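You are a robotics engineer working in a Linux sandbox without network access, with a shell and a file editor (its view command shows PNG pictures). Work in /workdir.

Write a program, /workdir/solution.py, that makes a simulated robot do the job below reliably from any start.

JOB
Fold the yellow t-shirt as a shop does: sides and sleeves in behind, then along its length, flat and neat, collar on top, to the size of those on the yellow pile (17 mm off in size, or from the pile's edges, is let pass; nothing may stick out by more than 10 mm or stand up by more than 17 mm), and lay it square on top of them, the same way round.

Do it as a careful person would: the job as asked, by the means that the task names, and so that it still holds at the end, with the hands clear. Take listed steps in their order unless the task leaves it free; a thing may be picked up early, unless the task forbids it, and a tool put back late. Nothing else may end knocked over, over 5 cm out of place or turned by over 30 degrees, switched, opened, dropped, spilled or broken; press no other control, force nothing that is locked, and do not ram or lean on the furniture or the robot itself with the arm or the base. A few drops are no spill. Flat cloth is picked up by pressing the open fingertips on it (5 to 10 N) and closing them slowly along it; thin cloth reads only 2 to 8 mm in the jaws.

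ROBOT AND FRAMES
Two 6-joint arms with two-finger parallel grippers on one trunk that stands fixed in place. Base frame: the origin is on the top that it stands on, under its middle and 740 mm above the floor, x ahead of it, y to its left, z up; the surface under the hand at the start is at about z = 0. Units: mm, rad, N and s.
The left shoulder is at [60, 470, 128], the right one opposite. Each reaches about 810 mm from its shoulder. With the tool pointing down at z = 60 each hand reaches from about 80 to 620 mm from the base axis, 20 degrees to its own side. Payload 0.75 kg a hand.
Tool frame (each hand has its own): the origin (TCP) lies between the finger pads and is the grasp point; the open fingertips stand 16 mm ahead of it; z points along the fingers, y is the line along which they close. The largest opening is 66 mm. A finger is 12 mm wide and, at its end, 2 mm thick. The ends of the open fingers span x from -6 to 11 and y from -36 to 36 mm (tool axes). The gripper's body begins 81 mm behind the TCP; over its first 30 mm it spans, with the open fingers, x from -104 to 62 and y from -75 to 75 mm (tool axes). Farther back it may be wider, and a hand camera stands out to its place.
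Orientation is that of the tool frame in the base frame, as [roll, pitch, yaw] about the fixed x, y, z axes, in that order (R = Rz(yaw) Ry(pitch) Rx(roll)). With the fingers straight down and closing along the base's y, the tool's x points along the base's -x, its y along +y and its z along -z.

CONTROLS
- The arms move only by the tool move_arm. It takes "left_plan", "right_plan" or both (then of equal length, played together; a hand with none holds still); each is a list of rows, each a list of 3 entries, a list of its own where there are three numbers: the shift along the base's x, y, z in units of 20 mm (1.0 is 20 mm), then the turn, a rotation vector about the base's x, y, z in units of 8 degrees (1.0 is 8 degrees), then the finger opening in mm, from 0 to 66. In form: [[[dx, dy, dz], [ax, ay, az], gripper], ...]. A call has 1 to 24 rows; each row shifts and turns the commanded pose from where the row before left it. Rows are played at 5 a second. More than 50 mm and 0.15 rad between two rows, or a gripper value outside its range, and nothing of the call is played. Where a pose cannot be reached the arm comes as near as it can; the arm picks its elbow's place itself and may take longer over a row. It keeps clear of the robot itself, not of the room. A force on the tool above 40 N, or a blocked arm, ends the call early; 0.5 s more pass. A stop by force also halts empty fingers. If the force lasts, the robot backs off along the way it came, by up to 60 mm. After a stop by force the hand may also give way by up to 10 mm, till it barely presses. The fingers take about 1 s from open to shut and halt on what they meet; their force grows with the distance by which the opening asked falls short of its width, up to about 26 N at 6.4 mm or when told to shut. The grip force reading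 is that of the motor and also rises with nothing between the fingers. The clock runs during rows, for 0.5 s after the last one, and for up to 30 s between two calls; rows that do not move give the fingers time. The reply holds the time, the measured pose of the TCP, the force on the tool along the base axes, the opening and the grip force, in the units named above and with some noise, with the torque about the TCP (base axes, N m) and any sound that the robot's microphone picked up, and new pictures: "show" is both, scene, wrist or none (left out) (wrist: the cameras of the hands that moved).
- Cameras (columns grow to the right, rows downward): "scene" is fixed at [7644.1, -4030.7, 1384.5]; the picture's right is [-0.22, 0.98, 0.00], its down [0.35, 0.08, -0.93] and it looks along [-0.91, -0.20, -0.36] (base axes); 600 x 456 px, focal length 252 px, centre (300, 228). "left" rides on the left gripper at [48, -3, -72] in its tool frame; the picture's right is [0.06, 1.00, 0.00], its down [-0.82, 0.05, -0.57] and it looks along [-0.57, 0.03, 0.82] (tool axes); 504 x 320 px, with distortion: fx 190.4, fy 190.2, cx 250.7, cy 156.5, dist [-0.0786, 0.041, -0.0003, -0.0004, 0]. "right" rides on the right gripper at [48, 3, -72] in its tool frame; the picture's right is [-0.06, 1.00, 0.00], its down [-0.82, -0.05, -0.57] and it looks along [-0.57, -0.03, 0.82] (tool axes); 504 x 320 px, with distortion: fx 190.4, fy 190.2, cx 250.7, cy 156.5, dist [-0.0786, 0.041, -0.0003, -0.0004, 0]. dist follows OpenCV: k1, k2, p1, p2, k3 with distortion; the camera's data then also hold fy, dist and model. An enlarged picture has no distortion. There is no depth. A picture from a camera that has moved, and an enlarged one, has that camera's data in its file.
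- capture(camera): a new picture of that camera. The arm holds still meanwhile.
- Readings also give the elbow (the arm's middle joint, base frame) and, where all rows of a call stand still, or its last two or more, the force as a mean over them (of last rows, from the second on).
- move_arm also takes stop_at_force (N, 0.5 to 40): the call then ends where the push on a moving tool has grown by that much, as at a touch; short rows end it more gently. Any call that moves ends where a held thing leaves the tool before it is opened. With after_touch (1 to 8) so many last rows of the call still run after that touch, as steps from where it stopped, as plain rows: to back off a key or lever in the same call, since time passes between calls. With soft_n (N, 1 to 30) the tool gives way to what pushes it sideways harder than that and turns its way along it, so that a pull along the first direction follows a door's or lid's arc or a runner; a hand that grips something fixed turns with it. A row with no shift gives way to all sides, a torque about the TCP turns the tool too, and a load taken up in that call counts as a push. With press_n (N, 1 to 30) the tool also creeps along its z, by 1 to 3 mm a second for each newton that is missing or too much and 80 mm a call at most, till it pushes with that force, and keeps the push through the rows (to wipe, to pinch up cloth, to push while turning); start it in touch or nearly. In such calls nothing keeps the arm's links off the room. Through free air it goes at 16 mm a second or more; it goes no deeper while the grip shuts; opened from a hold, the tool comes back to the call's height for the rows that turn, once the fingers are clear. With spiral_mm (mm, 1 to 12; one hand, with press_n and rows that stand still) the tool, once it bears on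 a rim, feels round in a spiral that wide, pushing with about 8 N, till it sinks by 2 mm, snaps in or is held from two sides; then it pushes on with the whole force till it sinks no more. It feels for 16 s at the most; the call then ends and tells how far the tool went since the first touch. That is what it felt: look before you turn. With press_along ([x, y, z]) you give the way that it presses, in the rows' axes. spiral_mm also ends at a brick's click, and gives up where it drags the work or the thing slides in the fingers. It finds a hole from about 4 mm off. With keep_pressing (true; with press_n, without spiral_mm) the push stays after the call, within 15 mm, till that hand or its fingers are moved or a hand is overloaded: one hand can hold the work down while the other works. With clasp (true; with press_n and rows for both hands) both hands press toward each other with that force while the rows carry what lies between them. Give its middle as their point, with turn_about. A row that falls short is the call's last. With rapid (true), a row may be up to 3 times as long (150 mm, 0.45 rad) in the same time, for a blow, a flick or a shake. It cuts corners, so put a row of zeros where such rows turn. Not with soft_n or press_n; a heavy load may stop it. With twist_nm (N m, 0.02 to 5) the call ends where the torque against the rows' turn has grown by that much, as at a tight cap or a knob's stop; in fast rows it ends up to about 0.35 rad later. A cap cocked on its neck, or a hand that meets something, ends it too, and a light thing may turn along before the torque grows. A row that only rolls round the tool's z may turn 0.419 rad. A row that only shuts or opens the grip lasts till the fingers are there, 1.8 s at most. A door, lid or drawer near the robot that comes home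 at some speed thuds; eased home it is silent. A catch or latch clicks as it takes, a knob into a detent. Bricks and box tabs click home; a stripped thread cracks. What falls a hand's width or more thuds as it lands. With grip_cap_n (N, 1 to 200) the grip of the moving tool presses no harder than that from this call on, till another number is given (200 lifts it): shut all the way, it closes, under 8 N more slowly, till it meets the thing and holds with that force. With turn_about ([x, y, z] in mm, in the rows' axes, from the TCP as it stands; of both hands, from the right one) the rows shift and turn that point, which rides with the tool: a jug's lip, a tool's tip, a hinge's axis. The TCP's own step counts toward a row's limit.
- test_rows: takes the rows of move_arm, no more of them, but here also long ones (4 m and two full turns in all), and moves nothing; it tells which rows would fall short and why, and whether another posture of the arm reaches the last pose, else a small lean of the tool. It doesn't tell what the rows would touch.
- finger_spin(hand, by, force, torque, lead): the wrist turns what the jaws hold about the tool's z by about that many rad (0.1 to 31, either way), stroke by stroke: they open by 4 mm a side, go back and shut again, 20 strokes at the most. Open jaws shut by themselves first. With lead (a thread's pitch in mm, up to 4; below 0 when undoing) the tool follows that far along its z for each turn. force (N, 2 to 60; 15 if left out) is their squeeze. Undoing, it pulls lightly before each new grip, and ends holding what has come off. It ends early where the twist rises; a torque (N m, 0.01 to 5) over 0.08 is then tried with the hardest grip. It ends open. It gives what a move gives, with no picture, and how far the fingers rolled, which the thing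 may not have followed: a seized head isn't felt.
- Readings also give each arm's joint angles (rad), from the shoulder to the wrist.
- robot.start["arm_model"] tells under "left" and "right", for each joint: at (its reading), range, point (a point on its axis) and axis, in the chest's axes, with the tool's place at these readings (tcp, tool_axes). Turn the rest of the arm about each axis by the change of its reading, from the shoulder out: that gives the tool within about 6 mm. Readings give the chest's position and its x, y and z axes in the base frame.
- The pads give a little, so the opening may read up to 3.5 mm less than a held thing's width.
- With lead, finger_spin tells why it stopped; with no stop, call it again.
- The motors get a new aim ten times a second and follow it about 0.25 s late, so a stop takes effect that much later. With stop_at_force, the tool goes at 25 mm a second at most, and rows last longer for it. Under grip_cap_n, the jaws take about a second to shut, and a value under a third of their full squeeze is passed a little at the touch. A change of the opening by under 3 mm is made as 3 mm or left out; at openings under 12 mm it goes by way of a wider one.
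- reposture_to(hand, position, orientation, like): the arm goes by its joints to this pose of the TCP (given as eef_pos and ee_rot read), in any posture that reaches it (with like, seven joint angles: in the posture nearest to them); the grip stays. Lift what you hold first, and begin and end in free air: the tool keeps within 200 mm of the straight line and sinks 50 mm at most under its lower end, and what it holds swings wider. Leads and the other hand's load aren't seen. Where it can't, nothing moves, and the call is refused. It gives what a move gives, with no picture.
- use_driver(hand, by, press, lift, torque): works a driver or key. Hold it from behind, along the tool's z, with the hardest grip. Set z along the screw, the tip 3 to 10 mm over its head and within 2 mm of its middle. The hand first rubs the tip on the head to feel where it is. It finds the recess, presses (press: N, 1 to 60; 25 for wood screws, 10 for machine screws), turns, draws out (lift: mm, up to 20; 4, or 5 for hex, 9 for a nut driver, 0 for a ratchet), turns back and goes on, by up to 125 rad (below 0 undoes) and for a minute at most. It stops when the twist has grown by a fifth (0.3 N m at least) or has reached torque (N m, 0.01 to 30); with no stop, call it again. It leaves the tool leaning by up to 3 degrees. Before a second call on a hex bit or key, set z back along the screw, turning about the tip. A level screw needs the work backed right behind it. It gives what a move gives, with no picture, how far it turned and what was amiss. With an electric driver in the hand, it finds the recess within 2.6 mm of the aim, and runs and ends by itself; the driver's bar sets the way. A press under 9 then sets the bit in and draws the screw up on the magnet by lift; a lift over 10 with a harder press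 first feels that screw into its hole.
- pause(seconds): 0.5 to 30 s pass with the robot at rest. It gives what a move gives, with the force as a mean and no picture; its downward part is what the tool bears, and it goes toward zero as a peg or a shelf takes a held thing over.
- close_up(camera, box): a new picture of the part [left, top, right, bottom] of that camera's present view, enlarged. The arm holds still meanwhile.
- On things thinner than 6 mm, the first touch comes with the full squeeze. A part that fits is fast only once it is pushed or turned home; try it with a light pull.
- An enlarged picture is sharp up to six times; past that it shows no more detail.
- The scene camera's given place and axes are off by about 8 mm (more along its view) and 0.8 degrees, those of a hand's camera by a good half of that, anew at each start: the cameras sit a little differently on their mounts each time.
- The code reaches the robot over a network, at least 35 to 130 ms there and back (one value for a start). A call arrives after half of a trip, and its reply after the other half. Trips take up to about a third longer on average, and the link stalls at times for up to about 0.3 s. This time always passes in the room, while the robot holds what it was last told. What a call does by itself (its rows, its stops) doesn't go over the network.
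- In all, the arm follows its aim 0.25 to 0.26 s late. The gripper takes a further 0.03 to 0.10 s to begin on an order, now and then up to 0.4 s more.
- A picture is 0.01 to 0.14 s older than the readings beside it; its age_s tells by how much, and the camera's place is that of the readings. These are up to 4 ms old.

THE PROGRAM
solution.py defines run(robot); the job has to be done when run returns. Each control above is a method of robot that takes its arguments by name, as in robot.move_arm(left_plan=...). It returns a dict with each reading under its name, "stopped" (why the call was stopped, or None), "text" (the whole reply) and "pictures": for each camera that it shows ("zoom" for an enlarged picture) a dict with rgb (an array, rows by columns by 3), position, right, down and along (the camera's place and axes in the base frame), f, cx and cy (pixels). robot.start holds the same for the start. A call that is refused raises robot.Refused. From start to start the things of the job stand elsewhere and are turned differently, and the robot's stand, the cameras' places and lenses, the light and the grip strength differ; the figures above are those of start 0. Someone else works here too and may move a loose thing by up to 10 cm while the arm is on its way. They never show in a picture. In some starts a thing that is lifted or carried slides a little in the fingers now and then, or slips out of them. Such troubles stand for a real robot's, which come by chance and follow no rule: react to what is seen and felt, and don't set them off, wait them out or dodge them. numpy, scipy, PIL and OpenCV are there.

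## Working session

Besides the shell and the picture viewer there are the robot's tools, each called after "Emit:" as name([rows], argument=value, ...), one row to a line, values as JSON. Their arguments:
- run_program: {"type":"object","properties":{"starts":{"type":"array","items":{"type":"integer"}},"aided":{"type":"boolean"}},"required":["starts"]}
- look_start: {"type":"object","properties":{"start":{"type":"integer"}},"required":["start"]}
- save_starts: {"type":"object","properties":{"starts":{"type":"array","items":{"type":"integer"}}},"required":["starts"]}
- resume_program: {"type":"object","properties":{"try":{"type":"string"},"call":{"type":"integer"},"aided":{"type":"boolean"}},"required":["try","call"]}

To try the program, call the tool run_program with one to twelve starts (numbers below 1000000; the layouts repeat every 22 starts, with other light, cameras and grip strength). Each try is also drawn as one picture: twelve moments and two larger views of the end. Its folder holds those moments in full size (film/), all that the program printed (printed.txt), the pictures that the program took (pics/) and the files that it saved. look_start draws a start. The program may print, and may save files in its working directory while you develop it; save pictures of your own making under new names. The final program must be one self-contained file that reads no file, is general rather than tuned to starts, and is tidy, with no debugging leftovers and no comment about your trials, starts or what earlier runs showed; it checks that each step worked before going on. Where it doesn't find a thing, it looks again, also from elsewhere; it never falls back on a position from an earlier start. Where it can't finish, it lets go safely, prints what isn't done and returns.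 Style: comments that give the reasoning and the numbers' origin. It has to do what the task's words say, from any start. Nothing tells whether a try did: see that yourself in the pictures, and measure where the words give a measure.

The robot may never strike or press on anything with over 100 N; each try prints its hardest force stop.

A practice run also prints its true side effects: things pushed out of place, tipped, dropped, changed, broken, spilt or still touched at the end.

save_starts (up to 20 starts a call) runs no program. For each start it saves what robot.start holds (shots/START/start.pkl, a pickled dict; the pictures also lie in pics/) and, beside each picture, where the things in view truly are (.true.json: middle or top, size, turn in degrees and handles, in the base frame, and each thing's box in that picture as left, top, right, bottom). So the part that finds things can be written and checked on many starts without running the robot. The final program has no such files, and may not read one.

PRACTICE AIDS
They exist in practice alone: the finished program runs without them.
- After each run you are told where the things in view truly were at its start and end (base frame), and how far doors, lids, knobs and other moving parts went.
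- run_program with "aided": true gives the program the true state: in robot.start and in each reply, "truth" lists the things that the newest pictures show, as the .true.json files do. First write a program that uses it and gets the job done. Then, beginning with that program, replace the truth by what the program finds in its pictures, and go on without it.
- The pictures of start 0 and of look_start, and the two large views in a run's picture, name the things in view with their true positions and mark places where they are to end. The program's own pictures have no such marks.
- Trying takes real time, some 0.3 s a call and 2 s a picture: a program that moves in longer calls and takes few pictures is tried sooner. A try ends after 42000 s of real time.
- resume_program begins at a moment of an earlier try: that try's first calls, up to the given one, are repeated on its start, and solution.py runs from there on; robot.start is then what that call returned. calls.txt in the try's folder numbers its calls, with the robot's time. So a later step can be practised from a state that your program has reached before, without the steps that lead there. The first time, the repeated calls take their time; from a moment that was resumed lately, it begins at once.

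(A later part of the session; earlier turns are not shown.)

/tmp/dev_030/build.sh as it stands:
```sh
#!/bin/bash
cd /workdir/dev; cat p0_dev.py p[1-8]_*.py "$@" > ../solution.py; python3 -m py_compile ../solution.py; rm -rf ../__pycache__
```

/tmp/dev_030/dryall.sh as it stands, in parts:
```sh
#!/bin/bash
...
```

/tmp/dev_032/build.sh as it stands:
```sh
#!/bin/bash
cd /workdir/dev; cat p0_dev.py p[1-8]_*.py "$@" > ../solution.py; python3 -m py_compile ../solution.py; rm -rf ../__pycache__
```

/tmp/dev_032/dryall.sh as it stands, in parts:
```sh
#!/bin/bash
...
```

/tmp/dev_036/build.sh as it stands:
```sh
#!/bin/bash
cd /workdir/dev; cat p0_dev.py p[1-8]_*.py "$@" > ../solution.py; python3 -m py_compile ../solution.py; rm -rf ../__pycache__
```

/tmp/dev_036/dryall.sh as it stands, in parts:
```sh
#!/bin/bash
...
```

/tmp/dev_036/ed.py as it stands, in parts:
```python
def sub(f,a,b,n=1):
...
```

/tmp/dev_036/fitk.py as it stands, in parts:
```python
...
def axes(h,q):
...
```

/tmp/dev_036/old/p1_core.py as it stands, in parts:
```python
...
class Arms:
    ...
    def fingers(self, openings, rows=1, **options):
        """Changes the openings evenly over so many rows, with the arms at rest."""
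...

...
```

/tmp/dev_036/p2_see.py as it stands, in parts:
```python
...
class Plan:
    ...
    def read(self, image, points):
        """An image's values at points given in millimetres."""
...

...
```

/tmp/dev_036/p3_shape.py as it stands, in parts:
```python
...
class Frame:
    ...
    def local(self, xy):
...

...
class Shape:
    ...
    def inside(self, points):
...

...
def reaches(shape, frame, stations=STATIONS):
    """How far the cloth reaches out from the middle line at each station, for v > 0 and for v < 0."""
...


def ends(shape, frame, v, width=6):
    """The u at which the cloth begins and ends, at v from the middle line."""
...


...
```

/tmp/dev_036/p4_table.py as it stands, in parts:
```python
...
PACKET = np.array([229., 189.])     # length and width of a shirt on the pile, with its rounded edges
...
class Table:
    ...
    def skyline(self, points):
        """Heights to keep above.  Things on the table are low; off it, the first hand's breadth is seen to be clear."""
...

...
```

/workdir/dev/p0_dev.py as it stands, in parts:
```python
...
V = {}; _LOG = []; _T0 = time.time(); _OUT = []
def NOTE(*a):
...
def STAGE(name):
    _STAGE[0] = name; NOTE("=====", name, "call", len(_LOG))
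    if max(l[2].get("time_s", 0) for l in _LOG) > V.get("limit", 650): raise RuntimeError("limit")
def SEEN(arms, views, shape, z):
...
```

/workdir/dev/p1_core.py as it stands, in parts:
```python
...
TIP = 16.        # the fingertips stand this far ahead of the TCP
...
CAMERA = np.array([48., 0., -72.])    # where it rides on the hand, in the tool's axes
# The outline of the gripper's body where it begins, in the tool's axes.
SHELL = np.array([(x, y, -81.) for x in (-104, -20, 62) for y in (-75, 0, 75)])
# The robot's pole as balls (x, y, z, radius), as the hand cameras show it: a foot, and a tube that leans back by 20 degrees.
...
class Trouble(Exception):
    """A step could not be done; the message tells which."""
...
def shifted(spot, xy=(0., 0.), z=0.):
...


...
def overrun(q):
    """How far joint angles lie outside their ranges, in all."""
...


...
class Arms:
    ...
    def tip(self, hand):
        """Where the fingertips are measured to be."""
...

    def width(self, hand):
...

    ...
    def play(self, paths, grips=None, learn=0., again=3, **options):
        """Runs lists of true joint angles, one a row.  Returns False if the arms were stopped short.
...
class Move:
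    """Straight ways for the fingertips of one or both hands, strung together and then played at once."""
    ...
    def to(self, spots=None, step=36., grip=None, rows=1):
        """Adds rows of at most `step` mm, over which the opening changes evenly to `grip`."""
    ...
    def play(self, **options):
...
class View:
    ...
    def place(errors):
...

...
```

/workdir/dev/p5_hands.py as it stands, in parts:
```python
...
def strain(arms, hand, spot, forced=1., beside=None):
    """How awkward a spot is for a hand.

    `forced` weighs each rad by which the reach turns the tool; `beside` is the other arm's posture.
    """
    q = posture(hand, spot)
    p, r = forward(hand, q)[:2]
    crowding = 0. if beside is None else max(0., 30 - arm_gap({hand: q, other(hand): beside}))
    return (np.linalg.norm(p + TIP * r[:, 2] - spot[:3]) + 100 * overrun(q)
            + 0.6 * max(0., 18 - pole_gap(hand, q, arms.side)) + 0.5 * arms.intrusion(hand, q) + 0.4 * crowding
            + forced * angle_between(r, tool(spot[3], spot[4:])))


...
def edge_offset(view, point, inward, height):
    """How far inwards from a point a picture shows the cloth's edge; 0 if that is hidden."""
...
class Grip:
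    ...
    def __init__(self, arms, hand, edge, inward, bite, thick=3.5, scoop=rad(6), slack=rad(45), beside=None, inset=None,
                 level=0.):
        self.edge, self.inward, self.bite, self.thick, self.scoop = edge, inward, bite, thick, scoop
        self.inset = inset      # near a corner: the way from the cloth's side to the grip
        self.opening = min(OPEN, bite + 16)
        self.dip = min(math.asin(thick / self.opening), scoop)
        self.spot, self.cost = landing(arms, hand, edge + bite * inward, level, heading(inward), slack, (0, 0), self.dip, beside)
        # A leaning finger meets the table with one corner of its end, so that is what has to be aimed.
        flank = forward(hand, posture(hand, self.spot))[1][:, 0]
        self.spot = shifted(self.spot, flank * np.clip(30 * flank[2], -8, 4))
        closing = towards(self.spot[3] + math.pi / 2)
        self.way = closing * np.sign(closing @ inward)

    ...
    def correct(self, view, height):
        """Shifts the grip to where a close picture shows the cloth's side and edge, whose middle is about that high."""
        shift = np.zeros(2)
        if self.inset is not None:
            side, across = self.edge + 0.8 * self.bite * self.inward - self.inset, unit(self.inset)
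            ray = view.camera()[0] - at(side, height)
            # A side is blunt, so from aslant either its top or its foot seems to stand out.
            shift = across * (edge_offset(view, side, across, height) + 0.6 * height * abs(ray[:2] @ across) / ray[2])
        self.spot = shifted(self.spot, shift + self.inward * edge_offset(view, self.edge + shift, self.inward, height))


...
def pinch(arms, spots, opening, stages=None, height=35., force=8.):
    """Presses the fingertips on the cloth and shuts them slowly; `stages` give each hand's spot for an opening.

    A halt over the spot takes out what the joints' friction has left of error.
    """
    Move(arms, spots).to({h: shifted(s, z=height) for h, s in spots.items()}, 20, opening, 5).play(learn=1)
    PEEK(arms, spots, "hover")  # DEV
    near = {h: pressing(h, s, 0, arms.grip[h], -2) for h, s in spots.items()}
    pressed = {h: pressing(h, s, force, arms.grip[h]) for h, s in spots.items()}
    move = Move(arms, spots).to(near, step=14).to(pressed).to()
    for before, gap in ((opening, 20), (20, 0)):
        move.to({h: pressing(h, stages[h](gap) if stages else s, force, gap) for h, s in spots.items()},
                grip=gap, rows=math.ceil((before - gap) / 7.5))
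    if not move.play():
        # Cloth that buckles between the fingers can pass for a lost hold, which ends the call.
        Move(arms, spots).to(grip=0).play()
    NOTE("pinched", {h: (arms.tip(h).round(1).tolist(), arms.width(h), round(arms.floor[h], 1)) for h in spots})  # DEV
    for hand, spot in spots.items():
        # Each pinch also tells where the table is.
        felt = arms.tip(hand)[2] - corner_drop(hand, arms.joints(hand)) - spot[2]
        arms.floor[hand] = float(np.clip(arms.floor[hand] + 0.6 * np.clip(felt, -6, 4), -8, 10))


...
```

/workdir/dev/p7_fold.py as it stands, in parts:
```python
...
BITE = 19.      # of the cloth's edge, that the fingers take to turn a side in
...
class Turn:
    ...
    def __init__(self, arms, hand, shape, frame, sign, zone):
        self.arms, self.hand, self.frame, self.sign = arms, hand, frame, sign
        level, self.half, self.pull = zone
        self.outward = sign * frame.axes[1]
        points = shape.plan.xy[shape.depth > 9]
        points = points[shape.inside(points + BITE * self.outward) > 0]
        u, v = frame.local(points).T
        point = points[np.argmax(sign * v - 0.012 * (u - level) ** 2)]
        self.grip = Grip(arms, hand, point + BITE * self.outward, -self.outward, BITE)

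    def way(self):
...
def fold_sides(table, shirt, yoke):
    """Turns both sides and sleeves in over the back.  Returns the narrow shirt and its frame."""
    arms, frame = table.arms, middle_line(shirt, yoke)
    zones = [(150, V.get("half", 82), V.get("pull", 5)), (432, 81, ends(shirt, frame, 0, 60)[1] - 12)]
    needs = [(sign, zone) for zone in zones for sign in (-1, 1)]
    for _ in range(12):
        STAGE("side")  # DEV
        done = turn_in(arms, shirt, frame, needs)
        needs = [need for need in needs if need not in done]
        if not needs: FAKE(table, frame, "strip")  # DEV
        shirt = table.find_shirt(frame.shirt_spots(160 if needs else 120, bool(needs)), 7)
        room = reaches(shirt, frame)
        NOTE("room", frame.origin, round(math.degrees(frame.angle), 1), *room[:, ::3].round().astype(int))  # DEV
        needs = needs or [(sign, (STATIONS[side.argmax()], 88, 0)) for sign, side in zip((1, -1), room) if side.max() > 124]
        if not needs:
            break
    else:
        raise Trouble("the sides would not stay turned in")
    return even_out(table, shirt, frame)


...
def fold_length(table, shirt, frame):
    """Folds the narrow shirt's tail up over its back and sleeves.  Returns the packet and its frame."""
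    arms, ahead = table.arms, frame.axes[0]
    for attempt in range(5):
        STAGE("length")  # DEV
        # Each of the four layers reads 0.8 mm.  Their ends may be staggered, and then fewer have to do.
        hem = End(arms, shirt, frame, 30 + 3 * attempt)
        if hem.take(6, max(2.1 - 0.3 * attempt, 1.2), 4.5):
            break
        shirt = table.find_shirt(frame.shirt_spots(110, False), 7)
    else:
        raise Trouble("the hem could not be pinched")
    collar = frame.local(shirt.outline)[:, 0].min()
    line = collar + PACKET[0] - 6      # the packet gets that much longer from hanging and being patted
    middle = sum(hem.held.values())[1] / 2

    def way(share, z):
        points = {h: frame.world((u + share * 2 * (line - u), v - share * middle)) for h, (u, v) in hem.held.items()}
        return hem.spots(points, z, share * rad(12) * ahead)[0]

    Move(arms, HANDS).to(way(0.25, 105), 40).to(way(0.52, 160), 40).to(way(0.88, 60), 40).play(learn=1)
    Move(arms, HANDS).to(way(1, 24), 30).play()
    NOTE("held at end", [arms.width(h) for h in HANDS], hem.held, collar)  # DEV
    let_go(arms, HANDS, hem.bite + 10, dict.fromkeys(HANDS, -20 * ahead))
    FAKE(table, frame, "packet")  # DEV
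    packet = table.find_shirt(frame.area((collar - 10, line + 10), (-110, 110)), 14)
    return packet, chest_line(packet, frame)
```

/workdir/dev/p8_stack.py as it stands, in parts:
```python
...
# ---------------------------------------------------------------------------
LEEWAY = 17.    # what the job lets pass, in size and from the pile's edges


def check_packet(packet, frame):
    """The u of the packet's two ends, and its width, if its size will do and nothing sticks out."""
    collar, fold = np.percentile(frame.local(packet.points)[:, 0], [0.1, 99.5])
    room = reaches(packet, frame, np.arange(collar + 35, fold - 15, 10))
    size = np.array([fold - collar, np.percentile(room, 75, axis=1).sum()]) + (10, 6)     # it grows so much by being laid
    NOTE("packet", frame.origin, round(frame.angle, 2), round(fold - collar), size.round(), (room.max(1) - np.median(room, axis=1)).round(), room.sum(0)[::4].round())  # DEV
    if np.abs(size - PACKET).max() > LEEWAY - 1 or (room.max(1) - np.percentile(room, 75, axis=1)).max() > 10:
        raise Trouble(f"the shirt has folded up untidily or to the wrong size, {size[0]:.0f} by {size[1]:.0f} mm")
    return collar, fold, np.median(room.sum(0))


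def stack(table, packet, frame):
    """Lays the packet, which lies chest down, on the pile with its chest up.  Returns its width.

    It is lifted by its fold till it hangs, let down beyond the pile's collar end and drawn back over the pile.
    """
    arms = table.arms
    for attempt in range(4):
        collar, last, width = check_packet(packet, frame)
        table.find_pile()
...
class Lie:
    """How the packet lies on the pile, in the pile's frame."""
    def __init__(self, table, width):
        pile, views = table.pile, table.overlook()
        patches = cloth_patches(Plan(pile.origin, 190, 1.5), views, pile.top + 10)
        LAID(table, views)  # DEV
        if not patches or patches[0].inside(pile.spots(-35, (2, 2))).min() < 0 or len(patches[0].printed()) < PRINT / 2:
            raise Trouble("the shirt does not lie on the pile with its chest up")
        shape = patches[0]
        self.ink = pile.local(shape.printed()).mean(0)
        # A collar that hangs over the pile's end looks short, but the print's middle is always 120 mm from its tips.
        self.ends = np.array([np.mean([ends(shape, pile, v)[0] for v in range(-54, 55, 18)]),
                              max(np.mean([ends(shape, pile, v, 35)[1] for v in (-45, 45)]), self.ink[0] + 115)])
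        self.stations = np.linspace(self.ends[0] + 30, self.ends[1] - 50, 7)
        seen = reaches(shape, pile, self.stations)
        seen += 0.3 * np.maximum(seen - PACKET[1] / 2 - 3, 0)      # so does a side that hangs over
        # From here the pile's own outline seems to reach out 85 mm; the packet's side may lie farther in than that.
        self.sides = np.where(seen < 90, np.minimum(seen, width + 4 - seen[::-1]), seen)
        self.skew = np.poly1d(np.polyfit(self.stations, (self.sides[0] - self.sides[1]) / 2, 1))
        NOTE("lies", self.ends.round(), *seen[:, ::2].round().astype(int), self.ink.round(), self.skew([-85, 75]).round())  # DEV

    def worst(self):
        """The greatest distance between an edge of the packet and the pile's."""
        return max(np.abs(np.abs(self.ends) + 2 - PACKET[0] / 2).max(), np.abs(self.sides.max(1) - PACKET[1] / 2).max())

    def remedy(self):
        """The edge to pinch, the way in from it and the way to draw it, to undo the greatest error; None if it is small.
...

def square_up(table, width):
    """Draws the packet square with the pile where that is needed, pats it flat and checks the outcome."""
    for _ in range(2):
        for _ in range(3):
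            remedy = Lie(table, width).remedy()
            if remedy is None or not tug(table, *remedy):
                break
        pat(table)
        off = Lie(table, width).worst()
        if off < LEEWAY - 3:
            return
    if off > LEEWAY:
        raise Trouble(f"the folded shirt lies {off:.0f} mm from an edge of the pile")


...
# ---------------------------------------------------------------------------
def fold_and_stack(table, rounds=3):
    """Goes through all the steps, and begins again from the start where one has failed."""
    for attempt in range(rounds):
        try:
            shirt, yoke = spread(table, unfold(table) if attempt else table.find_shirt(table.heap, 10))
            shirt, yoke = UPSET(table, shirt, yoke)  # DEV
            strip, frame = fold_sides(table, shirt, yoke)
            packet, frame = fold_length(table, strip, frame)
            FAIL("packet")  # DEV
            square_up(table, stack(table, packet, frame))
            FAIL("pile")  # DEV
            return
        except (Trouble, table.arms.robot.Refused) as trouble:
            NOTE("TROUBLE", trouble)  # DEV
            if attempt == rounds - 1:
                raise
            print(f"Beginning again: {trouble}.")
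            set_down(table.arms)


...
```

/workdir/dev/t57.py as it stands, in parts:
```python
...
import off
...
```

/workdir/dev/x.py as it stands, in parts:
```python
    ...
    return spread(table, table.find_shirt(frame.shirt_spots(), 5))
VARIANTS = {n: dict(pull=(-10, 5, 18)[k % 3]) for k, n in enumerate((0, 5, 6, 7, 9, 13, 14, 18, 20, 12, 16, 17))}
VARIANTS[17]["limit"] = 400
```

```bash
cd /workdir/dev; cp -r /workdir/dev /tmp/dev_037; cat > e15.py <<'EOF'
from ed import sub
# 1
sub('p7_fold.py','''(150, V.get("half", 82), V.get("pull", 5))''','''(150, 83, -7)''')
sub('p7_fold.py','line = collar + PACKET[0] - 6 ','line = collar + PACKET[0] - 8 ')
# 2
sub('p1_core.py','''# The outline of the gripper's body where it begins, in the tool's axes.
SHELL = np.array([(x, y, -81.) for x in (-104, -20, 62) for y in (-75, 0, 75)])''',
'''# In the tool's axes: the outline of the gripper's body where it begins, and the backs of the half-open fingers.
SHELL = np.array([(x, y, -81.) for x in (-104, -20, 62) for y in (-75, 0, 75)] + [(0, -40, -35), (0, 40, -35)])''')
sub('p7_fold.py','''        points = points[shape.inside(points + BITE * self.outward) > 0]
        u, v = frame.local(points).T
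        point = points[np.argmax(sign * v - 0.012 * (u - level) ** 2)]''',
'''        points = points[shape.inside(points + BITE * self.outward) > 0]
        u, v = frame.local(points).T
        # The outer finger needs room beyond the edge; next to the pile, cloth from farther in has to do.
        crowded = np.max([arms.skyline(points + (BITE + gap) * self.outward) for gap in (16, 32)], axis=0) > 40
        point = points[np.argmax(sign * v - 0.012 * (u - level) ** 2 - 200 * crowded)]''')
sub('p5_hands.py','''        self.edge, self.inward, self.bite, self.thick, self.scoop = edge, inward, bite, thick, scoop
''','''        self.arms, self.edge, self.inward, self.bite, self.thick, self.scoop = arms, edge, inward, bite, thick, scoop
''')
sub('p5_hands.py','''        self.spot = shifted(self.spot, shift + self.inward * edge_offset(view, self.edge + shift, self.inward, height))
''','''        shift = shift + self.inward * edge_offset(view, self.edge + shift, self.inward, height)
        before, after = self.arms.skyline(self.edge - 32 * self.inward + np.outer((0, 1), shift))
        if after < before + 30:     # unless that brings the outer finger onto the pile
            self.spot = shifted(self.spot, shift)
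''')
sub('p5_hands.py','''        Move(arms, spots).to(grip=0).play()
    NOTE("pinched"''','''        Move(arms, spots).to(grip=0).play()
        NOTE("pinched stopped", {h: (arms.tip(h).round(1).tolist(), arms.width(h), round(arms.floor[h], 1)) for h in spots})  # DEV
        return
    NOTE("pinched"''')
# 3
sub('p5_hands.py','''    return (np.linalg.norm(p + TIP * r[:, 2] - spot[:3]) + 100 * overrun(q)
''','''    # A forearm rolled by over a quarter turn means that the wrist is about to pass its straight place.
    return (np.linalg.norm(p + TIP * r[:, 2] - spot[:3]) + 100 * overrun(q) + 20 * max(0., abs(q[3]) - 1.6)
''')
EOF
python3 e15.py; grep -n "pinched stopped" p5_hands.py; sed -i 's/NOTE("pinched stopped", \(.*\))  # DEV/NOTE("pinched", \1, "stopped")  # DEV/' p5_hands.py; grep -c "Cloth that buckles" p5_hands.py; grep -h "left the tool" /workdir/runs/03[67]_*/log.txt | cut -c1-200 | head -20; cat fk.py; python3 t57.py 036 037
```

```text
210:        NOTE("pinched stopped", {h: (arms.tip(h).round(1).tolist(), arms.width(h), round(arms.floor[h], 1)) for h in spots})  # DEV
1
#77 t=77.5 wall=247  |l n=11 [ 57.2 129.2   5.3] e=[-2.  0.  0.] w=7.0 Fz=1.6 |r n=11 [244.3  77.5   5.2] e=[-3.  3.  9.] w=7.0 Fz=7.0 STOPPED stopped in row 10 (right hand): the held thing left the t
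#216 t=218.3 wall=1329 rapid |l n=2 [-240.7   92.    43.4] e=[ 0.  0. -2.] w=0.0 Fz=0.9 |r n=2 [-295.1 -102.5   45. ] e=[-3. -1.  0.] w=3.7 Fz=2.2 STOPPED stopped in row 2 (left hand): the held thing 
#350 t=359.3 wall=2415 rapid |l n=2 [-483.7   86.9   43.8] e=[ 3.  2. -1.] w=0.0 Fz=-0.4 |r n=2 [-456.1 -201.1   43. ] e=[ 1. -3. -2.] w=2.2 Fz=-1.7 STOPPED stopped in row 2 (left hand): the held thin
from fake import *
s=int(sys.argv[2]); T=fake_table(s%22); P=Plan((0,0),850,2.)
base=np.where((T.plan.read(T.margin,P.xy)>-5)[...,None],200,np.array([120,100,90])).astype(np.uint8)
def poly(m,pts,c): cv2.fillPoly(m,[((np.array(pts)-P.origin)/P.cell)[:,::-1].round().astype(np.int32)],c)
def rect(F,u0,u1,v): return F.world([(u0,-v),(u1,-v),(u1,v),(u0,v)])
Y=(230,190,70)
top=np.zeros(P.shape+(3,),np.uint8); poly(top,rect(T.pile,-110,104,90),Y); poly(top,rect(T.pile,-15,15,65),(110,90,120)); poly(top,rect(T.pile,-65,-42,65),(110,90,120))
def show(R,F,what):
    m=base.copy(); h=np.vstack([HALF_YOKE,[(48,150),(95,222),(170,185),(165,153),(430,153)]])
    if what=='heap':
        a=np.linspace(0,6.28,30); poly(m,F.world(np.c_[120*np.cos(a),85*np.sin(a)]),Y)
    else: poly(m,{'flat':F.world(np.vstack([h,h[::-1]*[1,-1]])),'strip':rect(F,0,430,88),'packet':rect(F,0,219,90)}[what],Y)
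    R.tex=(P,m); R.top=top
Fake.show=show
H={0:-12,1:-46,2:1,3:-26,4:9,5:-19,6:-38,7:-53,8:-50,9:8,10:-19,11:-8,12:-57,13:0,14:6,15:-34,16:-26,17:148,18:-10,19:-47,20:-38,21:-52}
os.makedirs(f'/tmp/dry/{s}',exist_ok=True);os.chdir(f'/tmp/dry/{s}')
exec(compile(open('/workdir/dev/'+sys.argv[1]).read(),'x','exec'),off.__dict__)
off.calibrate=lambda a,v: dict(left=999,right=999)
R=Fake(s); R.show(Frame(PL[str(s%22)][3:],rad(H[s%22]-22)),'heap'); t=time.time(); off.run(R); print(s,'sim time',round(R.t),'cpu',round(time.time()-t))
036_331 u -125.0 115.0 v -104.0 100.0 size [239. 203.] sum 203.0 step [3. 4.] over median [5. 3.] ink [-17.   7.] top 32.0
036_332 u -121.0 119.0 v -107.0 102.0 size [241. 209.] sum 209.0 step [2. 4.] over median [3. 8.] ink [-4.  0.] top 37.0
036_333 u -123.0 119.0 v -100.0 91.0 size [242. 191.] sum 191.0 step [3. 4.] over median [4. 5.] ink [-7. -3.] top 33.0
036_334 u -119.0 117.0 v -105.0 104.0 size [236. 210.] sum 210.0 step [18.  4.] over median [10.  4.] ink [-7. -8.] top 29.0
036_338 u -116.0 117.0 v -89.0 105.0 size [233. 195.] sum 194.0 step [3. 2.] over median [1. 2.] ink [-3.  8.] top 31.0
036_340 u -111.0 121.0 v -103.0 95.0 size [231. 198.] sum 198.0 step [2. 4.] over median [3. 7.] ink [  1. -13.] top 31.0
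036_341 u -120.0 114.0 v -100.0 102.0 size [235. 202.] sum 201.0 step [4. 2.] over median [7. 4.] ink [-16.   1.] top 32.0
036_342 u -120.0 127.0 v -90.0 102.0 size [247. 192.] sum 189.0 step [3. 3.] over median [4. 2.] ink [ 3. 10.] top 31.0
036_345 u -122.0 116.0 v -99.0 105.0 size [238. 204.] sum 201.0 step [5. 2.] over median [3. 2.] ink [-8.  7.] top 35.0
036_346 u -113.0 122.0 v -95.0 106.0 size [236. 201.] sum 199.0 step [4. 2.] over median [12.  3.] ink [-2. 10.] top 32.0
036_349 u -112.0 120.0 v -96.0 105.0 size [232. 202.] sum 200.0 step [4. 4.] over median [6. 6.] ink [ 1. 12.] top 32.0
036_351 u -119.0 123.0 v -92.0 99.0 size [242. 191.] sum 191.0 step [3. 3.] over median [2. 3.] ink [7. 3.] top 34.0
037_352 u -113.0 119.0 v -99.0 93.0 size [232. 192.] sum 191.0 step [3. 3.] over median [2. 5.] ink [-5. -3.] top 29.0
037_357 u -106.0 124.0 v -102.0 97.0 size [230. 199.] sum 198.0 step [3. 3.] over median [4. 5.] ink [-5.  6.] top 30.0
037_358 u -115.0 124.0 v -105.0 102.0 size [239. 206.] sum 205.0 step [ 4. 20.] over median [3. 6.] ink [1. 8.] top 33.0
037_359 u -118.0 121.0 v -100.0 95.0 size [239. 195.] sum 194.0 step [2. 3.] over median [4. 6.] ink [-3.  6.] top 29.0
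037_361 u -128.0 105.0 v -99.0 97.0 size [233. 195.] sum 192.0 step [4. 4.] over median [4. 5.] ink [-22.   1.] top 31.0
037_365 u -126.0 121.0 v -105.0 106.0 size [247. 211.] sum 211.0 step [13.  8.] over median [6. 3.] ink [-7.  7.] top 29.0
037_366 u -123.0 114.0 v -98.0 98.0 size [237. 196.] sum 196.0 step [1. 4.] over median [1. 6.] ink [-6.  4.] top 32.0
037_370 u -116.0 118.0 v -95.0 99.0 size [234. 195.] sum 193.0 step [2. 5.] over median [4. 4.] ink [-17.   8.] top 30.0
037_372 u -120.0 110.0 v -115.0 105.0 size [230. 220.] sum 218.0 step [6. 8.] over median [5. 5.] ink [-13.  17.] top 34.0
```

```bash
cd /workdir/dev; cat > e16.py <<'EOF'
from ed import sub
f='p8_stack.py'
sub(f,'''LEEWAY = 17.    # what the job lets pass, in size and from the pile's edges
''','''LEEWAY, JUT = 17., 10.    # what the job lets pass: in size and from the pile's edges, and for a bit that sticks out
''')
sub(f,'''def check_packet(packet, frame):
    """The u of the packet's two ends, and its width, if its size will do and nothing sticks out."""''',
'''def check_packet(packet, frame, spare):
    """The u of the packet's two ends, and its width, if it keeps the job's limits with some millimetres to spare."""''')
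sub(f,'''    if np.abs(size - PACKET).max() > LEEWAY - 1 or (room.max(1) - np.percentile(room, 75, axis=1)).max() > 10:''',
'''    jut = (room.max(1) - np.percentile(room, 75, axis=1)).max()
    if max(np.abs(size - PACKET).max() - LEEWAY, jut - JUT) > -spare:''')
sub(f,'def stack(table, packet, frame):','def stack(table, packet, frame, spare):')
sub(f,'check_packet(packet, frame)\n','check_packet(packet, frame, spare)\n')
sub(f,'''        NOTE("lies", self.ends.round(), *seen[:, ::2].round().astype(int), self.ink.round(), self.skew([-85, 75]).round())  # DEV

    def worst(self):
        """The greatest distance between an edge of the packet and the pile's."""
        return max(np.abs(np.abs(self.ends) + 2 - PACKET[0] / 2).max(), np.abs(self.sides.max(1) - PACKET[1] / 2).max())
''','''        # A sleeve or a corner that sticks out shows as a step in a side, within 15 mm along it.
        close = reaches(shape, pile, np.arange(self.ends[0] + 25, self.ink[0] + 92, 3))
        self.size = np.array([np.ptp(self.ends) + 4, close.sum(0).max()])     # the ends are means, a little short
        self.jut = np.abs(close[:, 5:] - close[:, :-5]).max()
        NOTE("lies", self.ends.round(), *seen[:, ::2].round().astype(int), self.ink.round(), self.skew([-85, 75]).round(), self.size.round(), round(self.jut))  # DEV

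    def worst(self):
        """By how much the worst measure passes its limit (below 0 if all are kept), and that measure in words."""
        off = max(np.abs(np.abs(self.ends) + 2 - PACKET[0] / 2).max(), np.abs(self.sides.max(1) - PACKET[1] / 2).max())
        size = np.abs(self.size - PACKET).max()
        return max((off - LEEWAY, f"lies {off:.0f} mm from an edge of the pile"), (size - LEEWAY, f"is {size:.0f} mm off in size"),
                   (self.jut - JUT, f"has a bit that sticks out by {self.jut:.0f} mm"))
''')
sub(f,'''def square_up(table, width):''','''def square_up(table, width, spare):''')
sub(f,'''        off = Lie(table, width).worst()
        if off < LEEWAY - 3:
            return
    if off > LEEWAY:
        raise Trouble(f"the folded shirt lies {off:.0f} mm from an edge of the pile")
''','''        lie = Lie(table, width)
        excess, measure = lie.worst()
        if excess < -3 or lie.remedy() is None:
            break
    if excess > -max(spare, 0):
        raise Trouble(f"the folded shirt {measure}")
''')
sub(f,'''def fold_and_stack(table, rounds=3):
    """Goes through all the steps, and begins again from the start where one has failed."""
    for attempt in range(rounds):''','''def fold_and_stack(table):
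    """Goes through all the steps, and begins again from the start where one has failed."""
    # The measuring is good to about 2 mm, which the first rounds keep in hand; the last one stacks what it has got.
    spares = (2, 1, 0, -10)
    for attempt, spare in enumerate(spares):''')
sub(f,'square_up(table, stack(table, packet, frame))','square_up(table, stack(table, packet, frame, spare), spare)')
sub(f,'if attempt == rounds - 1:','if attempt == len(spares) - 1:')
s=open('x.py').read(); s=s[:s.index('VARIANTS = {n')]+'VARIANTS = {}\n'; open('x.py','w').write(s)
sub('p0_dev.py','V.get("limit", 650)','V.get("limit", 1000)')
EOF
python3 e16.py; ./build.sh x.py; ./dryall.sh 13 20 0 1 2 3 4 8 10 11 12 15 16 19 21 17; grep -h "^lies" /workdir/runs/037_*/log.txt | tail -30
```

```text
--- 13 sim time 892 cpu 56  FAKE: 
    pat 235 TROUBLE the folded shirt is 22 mm off in size
    pat 453 TROUBLE the folded shirt is 22 mm off in size
    pat 668 TROUBLE the folded shirt is 22 mm off in size
    pat 885 TROUBLE the folded shirt is 22 mm off in size
--- 20 sim time 915 cpu 59  FAKE: 
    pat 250 TROUBLE the folded shirt is 22 mm off in size
    side 372 TIGHT arms 70 pole 164 intrusion 22 joints -0.06 7/12r[545. 151.  17.]p179i16 8/
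    pat 481 TROUBLE the folded shirt is 22 mm off in size
    side 597 TIGHT arms 66 pole 166 intrusion 21 joints -0.06 8/13r[547. 151.  20.]p179i15 9/
    pat 708 TROUBLE the folded shirt is 22 mm off in size
    side 825 TIGHT arms 106 pole 165 intrusion 30 joints -0.06 8/14r[558. 143.  27.]p181i19 9
--- 0 sim time 911 cpu 56  FAKE: 
    pat 246 TROUBLE the folded shirt is 23 mm off in size
    pat 464 TROUBLE the folded shirt is 23 mm off in size
    pat 684 TROUBLE the folded shirt is 23 mm off in size
    pat 909 TROUBLE the folded shirt is 23 mm off in size
--- 1 sim time 910 cpu 55  FAKE: 
    pat 243 TROUBLE the folded shirt is 22 mm off in size
    pat 471 TROUBLE the folded shirt is 22 mm off in size
    pat 696 TROUBLE the folded shirt is 22 mm off in size
    pat 921 TROUBLE the folded shirt is 22 mm off in size
--- 2 sim time 896 cpu 53  FAKE: 
    pat 262 TROUBLE the folded shirt is 22 mm off in size
    pat 493 TROUBLE the folded shirt is 22 mm off in size
    pat 725 TROUBLE the folded shirt is 22 mm off in size
    pat 958 TROUBLE the folded shirt is 22 mm off in size
--- 3 sim time 928 cpu 53  FAKE: 
    pat 253 TROUBLE the folded shirt is 22 mm off in size
    pat 479 TROUBLE the folded shirt is 22 mm off in size
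    pat 707 TROUBLE the folded shirt is 22 mm off in size
    pat 939 TROUBLE the folded shirt is 22 mm off in size
--- 4 sim time 883 cpu 57  FAKE: 
    pat 249 TROUBLE the folded shirt is 23 mm off in size
    pat 477 TROUBLE the folded shirt is 23 mm off in size
    pat 705 TROUBLE the folded shirt is 23 mm off in size
    pat 932 TROUBLE the folded shirt is 23 mm off in size
--- 8 sim time 908 cpu 59  FAKE: 
    pat 252 TROUBLE the folded shirt is 23 mm off in size
    pat 493 TROUBLE the folded shirt is 23 mm off in size
    pat 733 TROUBLE the folded shirt is 23 mm off in size
    pat 974 TROUBLE the folded shirt is 23 mm off in size
--- 10 sim time 907 cpu 55  FAKE: 
    pat 263 TROUBLE the folded shirt is 21 mm off in size
    pat 488 TROUBLE the folded shirt is 22 mm off in size
    pat 712 TROUBLE the folded shirt is 22 mm off in size
    pat 937 TROUBLE the folded shirt is 22 mm off in size
--- 11 sim time 905 cpu 56  FAKE:  1 arms [array([ 453; 1 arms [array([ 677; 1 arms [array([ 899;
    pat 247 TROUBLE the folded shirt is 21 mm off in size
    stack 439 TIGHT arms 0 pole 33 intrusion 0 joints 0.01
    pat 464 TROUBLE the folded shirt is 21 mm off in size
    stack 663 TIGHT arms -0 pole 33 intrusion 0 joints 0.01
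    pat 688 TROUBLE the folded shirt is 21 mm off in size
    stack 884 TIGHT arms -0 pole 33 intrusion 0 joints 0.01
--- 12 sim time 914 cpu 57  FAKE: 
    stack 228 TIGHT arms 8 pole 25 intrusion 0 joints 0.01
    pat 254 TROUBLE the folded shirt is 22 mm off in size
    stack 459 TIGHT arms 8 pole 20 intrusion 0 joints 0.01
    pat 485 TROUBLE the folded shirt is 22 mm off in size
    stack 689 TIGHT arms 8 pole 21 intrusion 0 joints 0.01
    pat 715 TROUBLE the folded shirt is 22 mm off in size
--- 15 sim time 902 cpu 58  FAKE: 
    pat 256 TROUBLE the folded shirt is 22 mm off in size
    pat 488 TROUBLE the folded shirt is 22 mm off in size
    pat 719 TROUBLE the folded shirt is 22 mm off in size
    pat 949 TROUBLE the folded shirt is 22 mm off in size
--- 16 sim time 884 cpu 60  FAKE: 
    pat 244 TROUBLE the folded shirt is 23 mm off in size
    pat 480 TROUBLE the folded shirt is 23 mm off in size
    pat 715 TROUBLE the folded shirt is 23 mm off in size
    pat 950 TROUBLE the folded shirt is 22 mm off in size
--- 19 sim time 916 cpu 54  FAKE: 
    stack 222 TIGHT arms 4 pole 24 intrusion 0 joints 0.01
    pat 248 TROUBLE the folded shirt is 22 mm off in size
    stack 434 TIGHT arms 4 pole 24 intrusion 0 joints 0.01
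    pat 460 TROUBLE the folded shirt is 22 mm off in size
    stack 645 TIGHT arms 5 pole 24 intrusion 0 joints 0.01
    pat 671 TROUBLE the folded shirt is 21 mm off in size
--- 21 sim time 915 cpu 60  FAKE: 
    pat 253 TROUBLE the folded shirt is 21 mm off in size
    pat 482 TROUBLE the folded shirt is 21 mm off in size
    pat 713 TROUBLE the folded shirt is 22 mm off in size
    pat 958 TROUBLE the folded shirt is 22 mm off in size
--- 17 sim time 983 cpu 69  FAKE:  8 pole left 318; 4 pole left 76; 2 pole left 77; 8 pole left 840; 3 pole right 1056; 6 pole right 1058; 6 pole right 276; 3 pole right 534; 6 pole right 536; 8 pole right 578; 3 pole right 796; 6 pol
    stack 260 TIGHT arms 32 pole -9 intrusion 0 joints 0.18 13/21r[-177.   69.  271.]p8i0 14/2
    stack 260 TIGHT arms 35 pole -36 intrusion 0 joints 0.01 2/22r[-83. 155. 209.]p-9i0 3/22r[
    pat 287 TROUBLE the folded shirt is 23 mm off in size
    unfold 312 TIGHT arms 296 pole -27 intrusion 0 joints 0.09 1/42l[-104.    0.   96.]p4i0 2/4
    stack 522 TIGHT arms 32 pole -9 intrusion 0 joints 0.17 14/21r[-156.   92.  274.]p-3i0 15/
    stack 522 TIGHT arms 35 pole -35 intrusion 0 joints 0.01 1/22r[-91. 155. 214.]p8i0 2/22r[-
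lies [-110.  110.] [92 87 88 93] [85 90 94 97] [-6. -1.] [ 2. -4.]
lies [-112.  110.] [92 89 90 91] [ 86  91  95 100] [-9. -3.] [ 2. -6.]
lies [-107.  110.] [96 94 92 84] [92 90 95 96] [-10.   9.] [ 3. -5.]
lies [-106.  113.] [96 93 91 84] [99 94 96 95] [-9.  8.] [ 0. -5.]
lies [-111.  116.] [95 93 90 85] [ 91  95 104 104] [1. 1.] [  4. -16.]
lies tug right [52. 79.] [-9. 13.] 0.6
lies tug right [26. 79.] [-9. 13.] 0.7
lies [-111.  115.] [106 100 100 103] [ 90  96 105 104] [-0. 11.] [ 9. -6.]
lies tug right [-62. -90.] [ 2. -7.] 2.1
lies [-111.  113.] [ 96  95  98 101] [ 98 101 107 106] [-2.  8.] [-1. -5.]
lies [-113.  114.] [94 93 96 97] [ 98 103 109 104] [-1.  5.] [-2. -7.]
lies [-113.  114.] [95 93 96 97] [ 98 103 108 104] [-1.  6.] [-2. -6.]
lies [-113.  114.] [95 92 95 96] [ 99 104 109 104] [-1.  4.] [-3. -7.]
lies [-114.  114.] [88 89 93 93] [ 89  91  95 101] [-4.  8.] [-1. -3.]
lies [-119.  111.] [87 88 92 93] [ 87  91  96 101] [-7.  5.] [ 0. -4.]
lies [-116.  107.] [97 93 94 91] [90 90 96 98] [-17.   3.] [ 3. -4.]
lies [-120.  103.] [93 91 89 87] [ 91  94 100 102] [-19.  -2.] [  1. -12.]
lies [-118.  111.] [ 97 100 103  97] [ 91 102 104 106] [-4.  8.] [ 2. -3.]
lies [-118.  113.] [ 94  99 101  94] [ 92 105 105 105] [-4.  6.] [ 0. -4.]
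lies [-112.  111.] [99 94 94 96] [99 96 88 88] [-4.  4.] [-2.  4.]
lies [-115.  109.] [96 95 95 95] [100  95  89  88] [-6.  3.] [-2.  5.]
lies [-112.  111.] [90 87 86 85] [92 96 99 98] [-13.  -0.] [ -2. -11.]
lies tug right [52. 82.] [-5.  9.] 0.1
lies [-112.  109.] [93 91 91 92] [91 95 99 95] [-14.   3.] [-0. -5.]
lies [-114.  109.] [92 91 93 94] [90 94 97 95] [-17.   4.] [ 0. -3.]
lies [-109.  110.] [107 101 103  99] [108 113 120 108] [-5. 23.] [-3. -8.]
lies [-112.  108.] [107 102 104 101] [107 114 119 107] [-8. 20.] [-4. -7.]
lies [-112.  108.] [108 103 105 101] [106 112 118 106] [-8. 20.] [-3. -6.]
lies [-112.  107.] [107 101 104 102] [107 114 120 107] [-8. 17.] [-4. -6.]
```

```bash
cd /workdir/dev; sed -i 's/poly(top,rect(T.pile,-110,104,90),Y)/poly(top,rect(T.pile,-114,111,92),Y)/' fk.py; for s in 11 19 13; do echo == $s; awk '/===== stack/{n++} n==2 && /===== pat/{exit} n==2' /tmp/dry/$s/log.txt | grep -E "way|TIGHT|grip" | cut -c1-170; done
```

```text
== 11
grip left [332.5  153.59   0.     4.55  -0.1    0.02] 0.4036997352388573
grip right [300.82  33.16   0.     1.29  -0.     0.36] 0.544335530041601
   way 35 0.1 {'right': array([ 0.12,  0.45, -0.89]), 'left': array([-0.23, -0.51, -0.83])}
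grips {'left': array([181.97,  66.14]), 'right': array([185.13, -65.86])} -0.877951840476521 215.59907341638288
   way 217 0.0 {'left': array([ 0.21, -0.91, -0.35]), 'right': array([ 0.28,  0.4 , -0.87])}
   way 131 0.1 {'right': array([-0.06,  0.5 , -0.86]), 'left': array([-0.31, -0.51, -0.8 ])}
   way 275 0.1 {'right': array([ 0.13,  0.45, -0.89]), 'left': array([-0.13, -0.57, -0.81])}
   way 275 0.0 {'left': array([-0.05, -0.58, -0.81]), 'right': array([ 0.12,  0.45, -0.89])}
   way 275 0.0 {'left': array([ 0.21, -0.94, -0.27]), 'right': array([ 0.28,  0.4 , -0.87])}
   way 217 0.0 {'left': array([ 0.21, -0.91, -0.35]), 'right': array([ 0.28,  0.4 , -0.87])}
   way 195 0.0 {'left': array([ 0.18, -0.77, -0.62]), 'right': array([ 0.24,  0.27, -0.93])}
   way 169 0.4 {'left': array([ 0.22, -0.66, -0.72]), 'right': array([ 0.06,  0.37, -0.93])}
   way 142 0.1 {'left': array([ 0.28, -0.55, -0.79]), 'right': array([ 0.62,  0.32, -0.72])}
   way 107 0.1 {'left': array([ 0.2 , -0.52, -0.83]), 'right': array([ 0.55,  0.35, -0.76])}
TIGHT arms 0 pole 33 intrusion 0 joints 0.01
   way 86 1.0 {'left': array([ 0.12, -0.51, -0.85]), 'right': array([ 0.74,  0.12, -0.67])}
   way 78 1.0 {'left': array([ 0.12, -0.51, -0.85]), 'right': array([ 0.74,  0.12, -0.67])}
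== 19
grip left [353.87 175.94   0.     4.46  -0.1    0.03] 0.5273005019051159
grip right [310.65  59.18   0.     1.2    0.03   0.36] 0.5215112359535182
   way 35 0.1 {'right': array([ 0.16,  0.44, -0.89]), 'left': array([-0.16, -0.56, -0.82])}
grips {'left': array([182.05,  65.56]), 'right': array([184.22, -66.44])} 0.6228290050216132 215.37572424022164
   way 216 0.0 {'left': array([ 0.22, -0.64, -0.74]), 'right': array([ 0.17,  0.46, -0.87])}
   way 130 0.1 {'right': array([-0.02,  0.5 , -0.86]), 'left': array([-0.46, -0.41, -0.79])}
   way 273 0.1 {'right': array([ 0.17,  0.43, -0.89]), 'left': array([-0.17, -0.55, -0.82])}
   way 273 0.1 {'left': array([-0.09, -0.46, -0.89]), 'right': array([ 0.22,  0.45, -0.86])}
   way 273 0.0 {'left': array([ 0.24, -0.73, -0.64]), 'right': array([ 0.17,  0.46, -0.87])}
   way 216 0.0 {'left': array([ 0.22, -0.64, -0.74]), 'right': array([ 0.17,  0.46, -0.87])}
   way 194 0.1 {'left': array([ 0.26, -0.51, -0.82]), 'right': array([ 0.12,  0.46, -0.88])}
   way 168 0.4 {'left': array([ 0.33, -0.46, -0.83]), 'right': array([ 0.03,  0.46, -0.89])}
   way 142 0.1 {'left': array([ 0.41, -0.45, -0.8 ]), 'right': array([ 0.5 ,  0.48, -0.72])}
   way 107 0.1 {'left': array([ 0.26, -0.56, -0.79]), 'right': array([ 0.33,  0.45, -0.83])}
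TIGHT arms 4 pole 24 intrusion 0 joints 0.01
   way 86 0.1 {'left': array([ 0.13, -0.52, -0.84]), 'right': array([ 0.25,  0.46, -0.85])}
   way 78 1.0 {'left': array([ 0.12, -0.46, -0.88]), 'right': array([ 0.65,  0.2 , -0.73])}
== 13
grip left [354.43 176.93   0.     4.48  -0.1    0.02] 0.5103098822417902
grip right [311.56  60.06   0.     1.22   0.02   0.36] 0.525224739053386
   way 35 0.1 {'right': array([ 0.16,  0.44, -0.89]), 'left': array([-0.22, -0.54, -0.81])}
grips {'left': array([184.45,  66.05]), 'right': array([184.03, -65.95])} -0.8915643428679338 216.31736913283237
   way 218 22.8 {'left': array([ 0.47, -0.86,  0.19]), 'right': array([ 0.38,  0.31, -0.87])}
   way 218 19.4 {'left': array([ 0.22, -0.96,  0.2 ]), 'right': array([ 0.38,  0.31, -0.87])}
   way 218 4.6 {'left': array([ 0.51, -0.86, -0.02]), 'right': array([ 0.38,  0.31, -0.87])}
   way 131 0.1 {'right': array([-0.03,  0.5 , -0.86]), 'left': array([-0.45, -0.42, -0.79])}
   way 275 0.1 {'right': array([ 0.16,  0.44, -0.89]), 'left': array([-0.16, -0.56, -0.82])}
   way 275 0.0 {'left': array([-0.03, -0.67, -0.74]), 'right': array([ 0.2 ,  0.42, -0.89])}
   way 275 1.0 {'left': array([ 0.5 , -0.87, -0.01]), 'right': array([ 0.38,  0.31, -0.87])}
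   way 218 4.6 {'left': array([ 0.51, -0.86, -0.02]), 'right': array([ 0.38,  0.31, -0.87])}
   way 196 0.0 {'left': array([ 0.12, -0.87, -0.48]), 'right': array([ 0.45,  0.26, -0.85])}
   way 169 0.0 {'left': array([ 0.11, -0.76, -0.64]), 'right': array([ 0.51,  0.21, -0.84])}
   way 142 0.1 {'left': array([ 0.12, -0.61, -0.78]), 'right': array([ 0.57,  0.29, -0.77])}
   way 107 0.1 {'left': array([ 0.05, -0.56, -0.83]), 'right': array([ 0.57,  0.33, -0.76])}
   way 86 0.1 {'left': array([-0.02, -0.52, -0.85]), 'right': array([ 0.5 ,  0.37, -0.78])}
   way 78 0.1 {'left': array([-0.02, -0.52, -0.85]), 'right': array([ 0.5 ,  0.37, -0.78])}
```

```bash
cd /workdir/dev; sed -i 's/+ 20 \* max(0., abs(q\[3\]) - 1.6)/+ 00 * max(0., abs(q[3]) - 1.6)/' p5_hands.py; ./dryall.sh 11 19 12 15; sed -i 's/+ 00 \* max(0., abs(q\[3\]) - 1.6)/+ 20 * max(0., abs(q[3]) - 1.6)/' p5_hands.py; ./dryall.sh 11 19 12 15;  grep -H "TIGHT" /workdir/runs/03[67]_*/log.txt | cut -c15-100 | head -40
```

```text
--- 11 sim time 239 cpu 16  FAKE: 
    stack 222 TIGHT arms 0 pole 24 intrusion 0 joints 0.01
--- 19 sim time 237 cpu 15  FAKE: 
    stack 221 TIGHT arms 4 pole 24 intrusion 0 joints 0.01
--- 12 sim time 244 cpu 15  FAKE: 
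--- 15 sim time 236 cpu 16  FAKE: 
--- 11 sim time 238 cpu 17  FAKE: 
    stack 222 TIGHT arms 0 pole 24 intrusion 0 joints 0.01
--- 19 sim time 237 cpu 16  FAKE: 
    stack 221 TIGHT arms 4 pole 24 intrusion 0 joints 0.01
--- 12 sim time 244 cpu 15  FAKE: 
--- 15 sim time 236 cpu 16  FAKE: 
036_start331/log.txt:TIGHT arms 9 pole 209 intrusion 0 joints 0.44
036_start331/log.txt:TIGHT arms 7 pole 200 intrusion 0 joints 0.33
036_start331/log.txt:TIGHT arms 15 pole 204 intrusion 0 joints 0.39
036_start331/log.txt:TIGHT arms 14 pole 149 intrusion 0 joints 0.03
036_start331/log.txt:TIGHT arms 12 pole 113 intrusion 0 joints 0.06
036_start331/log.txt:TIGHT arms -4 pole 66 intrusion 0 joints 0.15
036_start331/log.txt:TIGHT arms 14 pole 187 intrusion 0 joints 0.29
036_start332/log.txt:TIGHT arms 180 pole 8 intrusion 0 joints 0.44 6/12l[178. 388.  21
036_start332/log.txt:TIGHT arms 34 pole 20 intrusion 25 joints 0.01 4/14l[167. 247.  3
036_start333/log.txt:TIGHT arms 13 pole 191 intrusion 0 joints 0.23
036_start334/log.txt:TIGHT arms 612 pole 233 intrusion 10 joints 0.54
036_start341/log.txt:TIGHT arms 49 pole 15 intrusion 44 joints 0.22 4/11l[ 51. 202.   
036_start341/log.txt:TIGHT arms 58 pole 24 intrusion 25 joints 0.28 0/2l[ 51. 202.  23
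036_start341/log.txt:TIGHT arms 1 pole 28 intrusion 0 joints 0.01
036_start346/log.txt:TIGHT arms 94 pole 109 intrusion 20 joints 0.19 7/10r[498.  65.  
036_start349/log.txt:TIGHT arms 13 pole 23 intrusion 0 joints 0.01
037_start359/log.txt:TIGHT arms 30 pole 25 intrusion 10 joints 0.14
037_start359/log.txt:TIGHT arms 14 pole 201 intrusion 0 joints 0.16
037_start361/log.txt:TIGHT arms 12 pole 35 intrusion 0 joints 0.01
037_start365/log.txt:TIGHT arms 30 pole 164 intrusion 0 joints -0.11
037_start365/log.txt:TIGHT arms 39 pole 44 intrusion 0 joints -0.09
037_start365/log.txt:TIGHT arms 36 pole 37 intrusion 0 joints -0.11
037_start366/log.txt:TIGHT arms 37 pole 34 intrusion 8 joints 0.22
037_start368/log.txt:TIGHT arms 622 pole 210 intrusion 7 joints 0.27
037_start369/log.txt:TIGHT arms 329 pole -31 intrusion 0 joints 0.51 0/4r[-56. -84.  2
037_start369/log.txt:TIGHT arms 43 pole -13 intrusion 0 joints 0.21 0/5r[-230.  137.  
037_start369/log.txt:TIGHT arms 54 pole 6 intrusion 0 joints 0.14 0/10r[-230.  137.   
037_start369/log.txt:TIGHT arms 53 pole -1 intrusion 0 joints 0.19 0/2r[-228.  133.   
037_start369/log.txt:TIGHT arms 55 pole 7 intrusion 0 joints 0.09 0/36r[-240.  111.   
037_start369/log.txt:TIGHT arms 59 pole 8 intrusion 0 joints 0.05 21/34r[-146. -142.  
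```

```bash
cd /workdir/dev; ./build.sh x.py; grep -n "20 \* max(0., abs(q" ../solution.py
```

```text
1228:    return (np.linalg.norm(p + TIP * r[:, 2] - spot[:3]) + 100 * overrun(q) + 20 * max(0., abs(q[3]) - 1.6)
```

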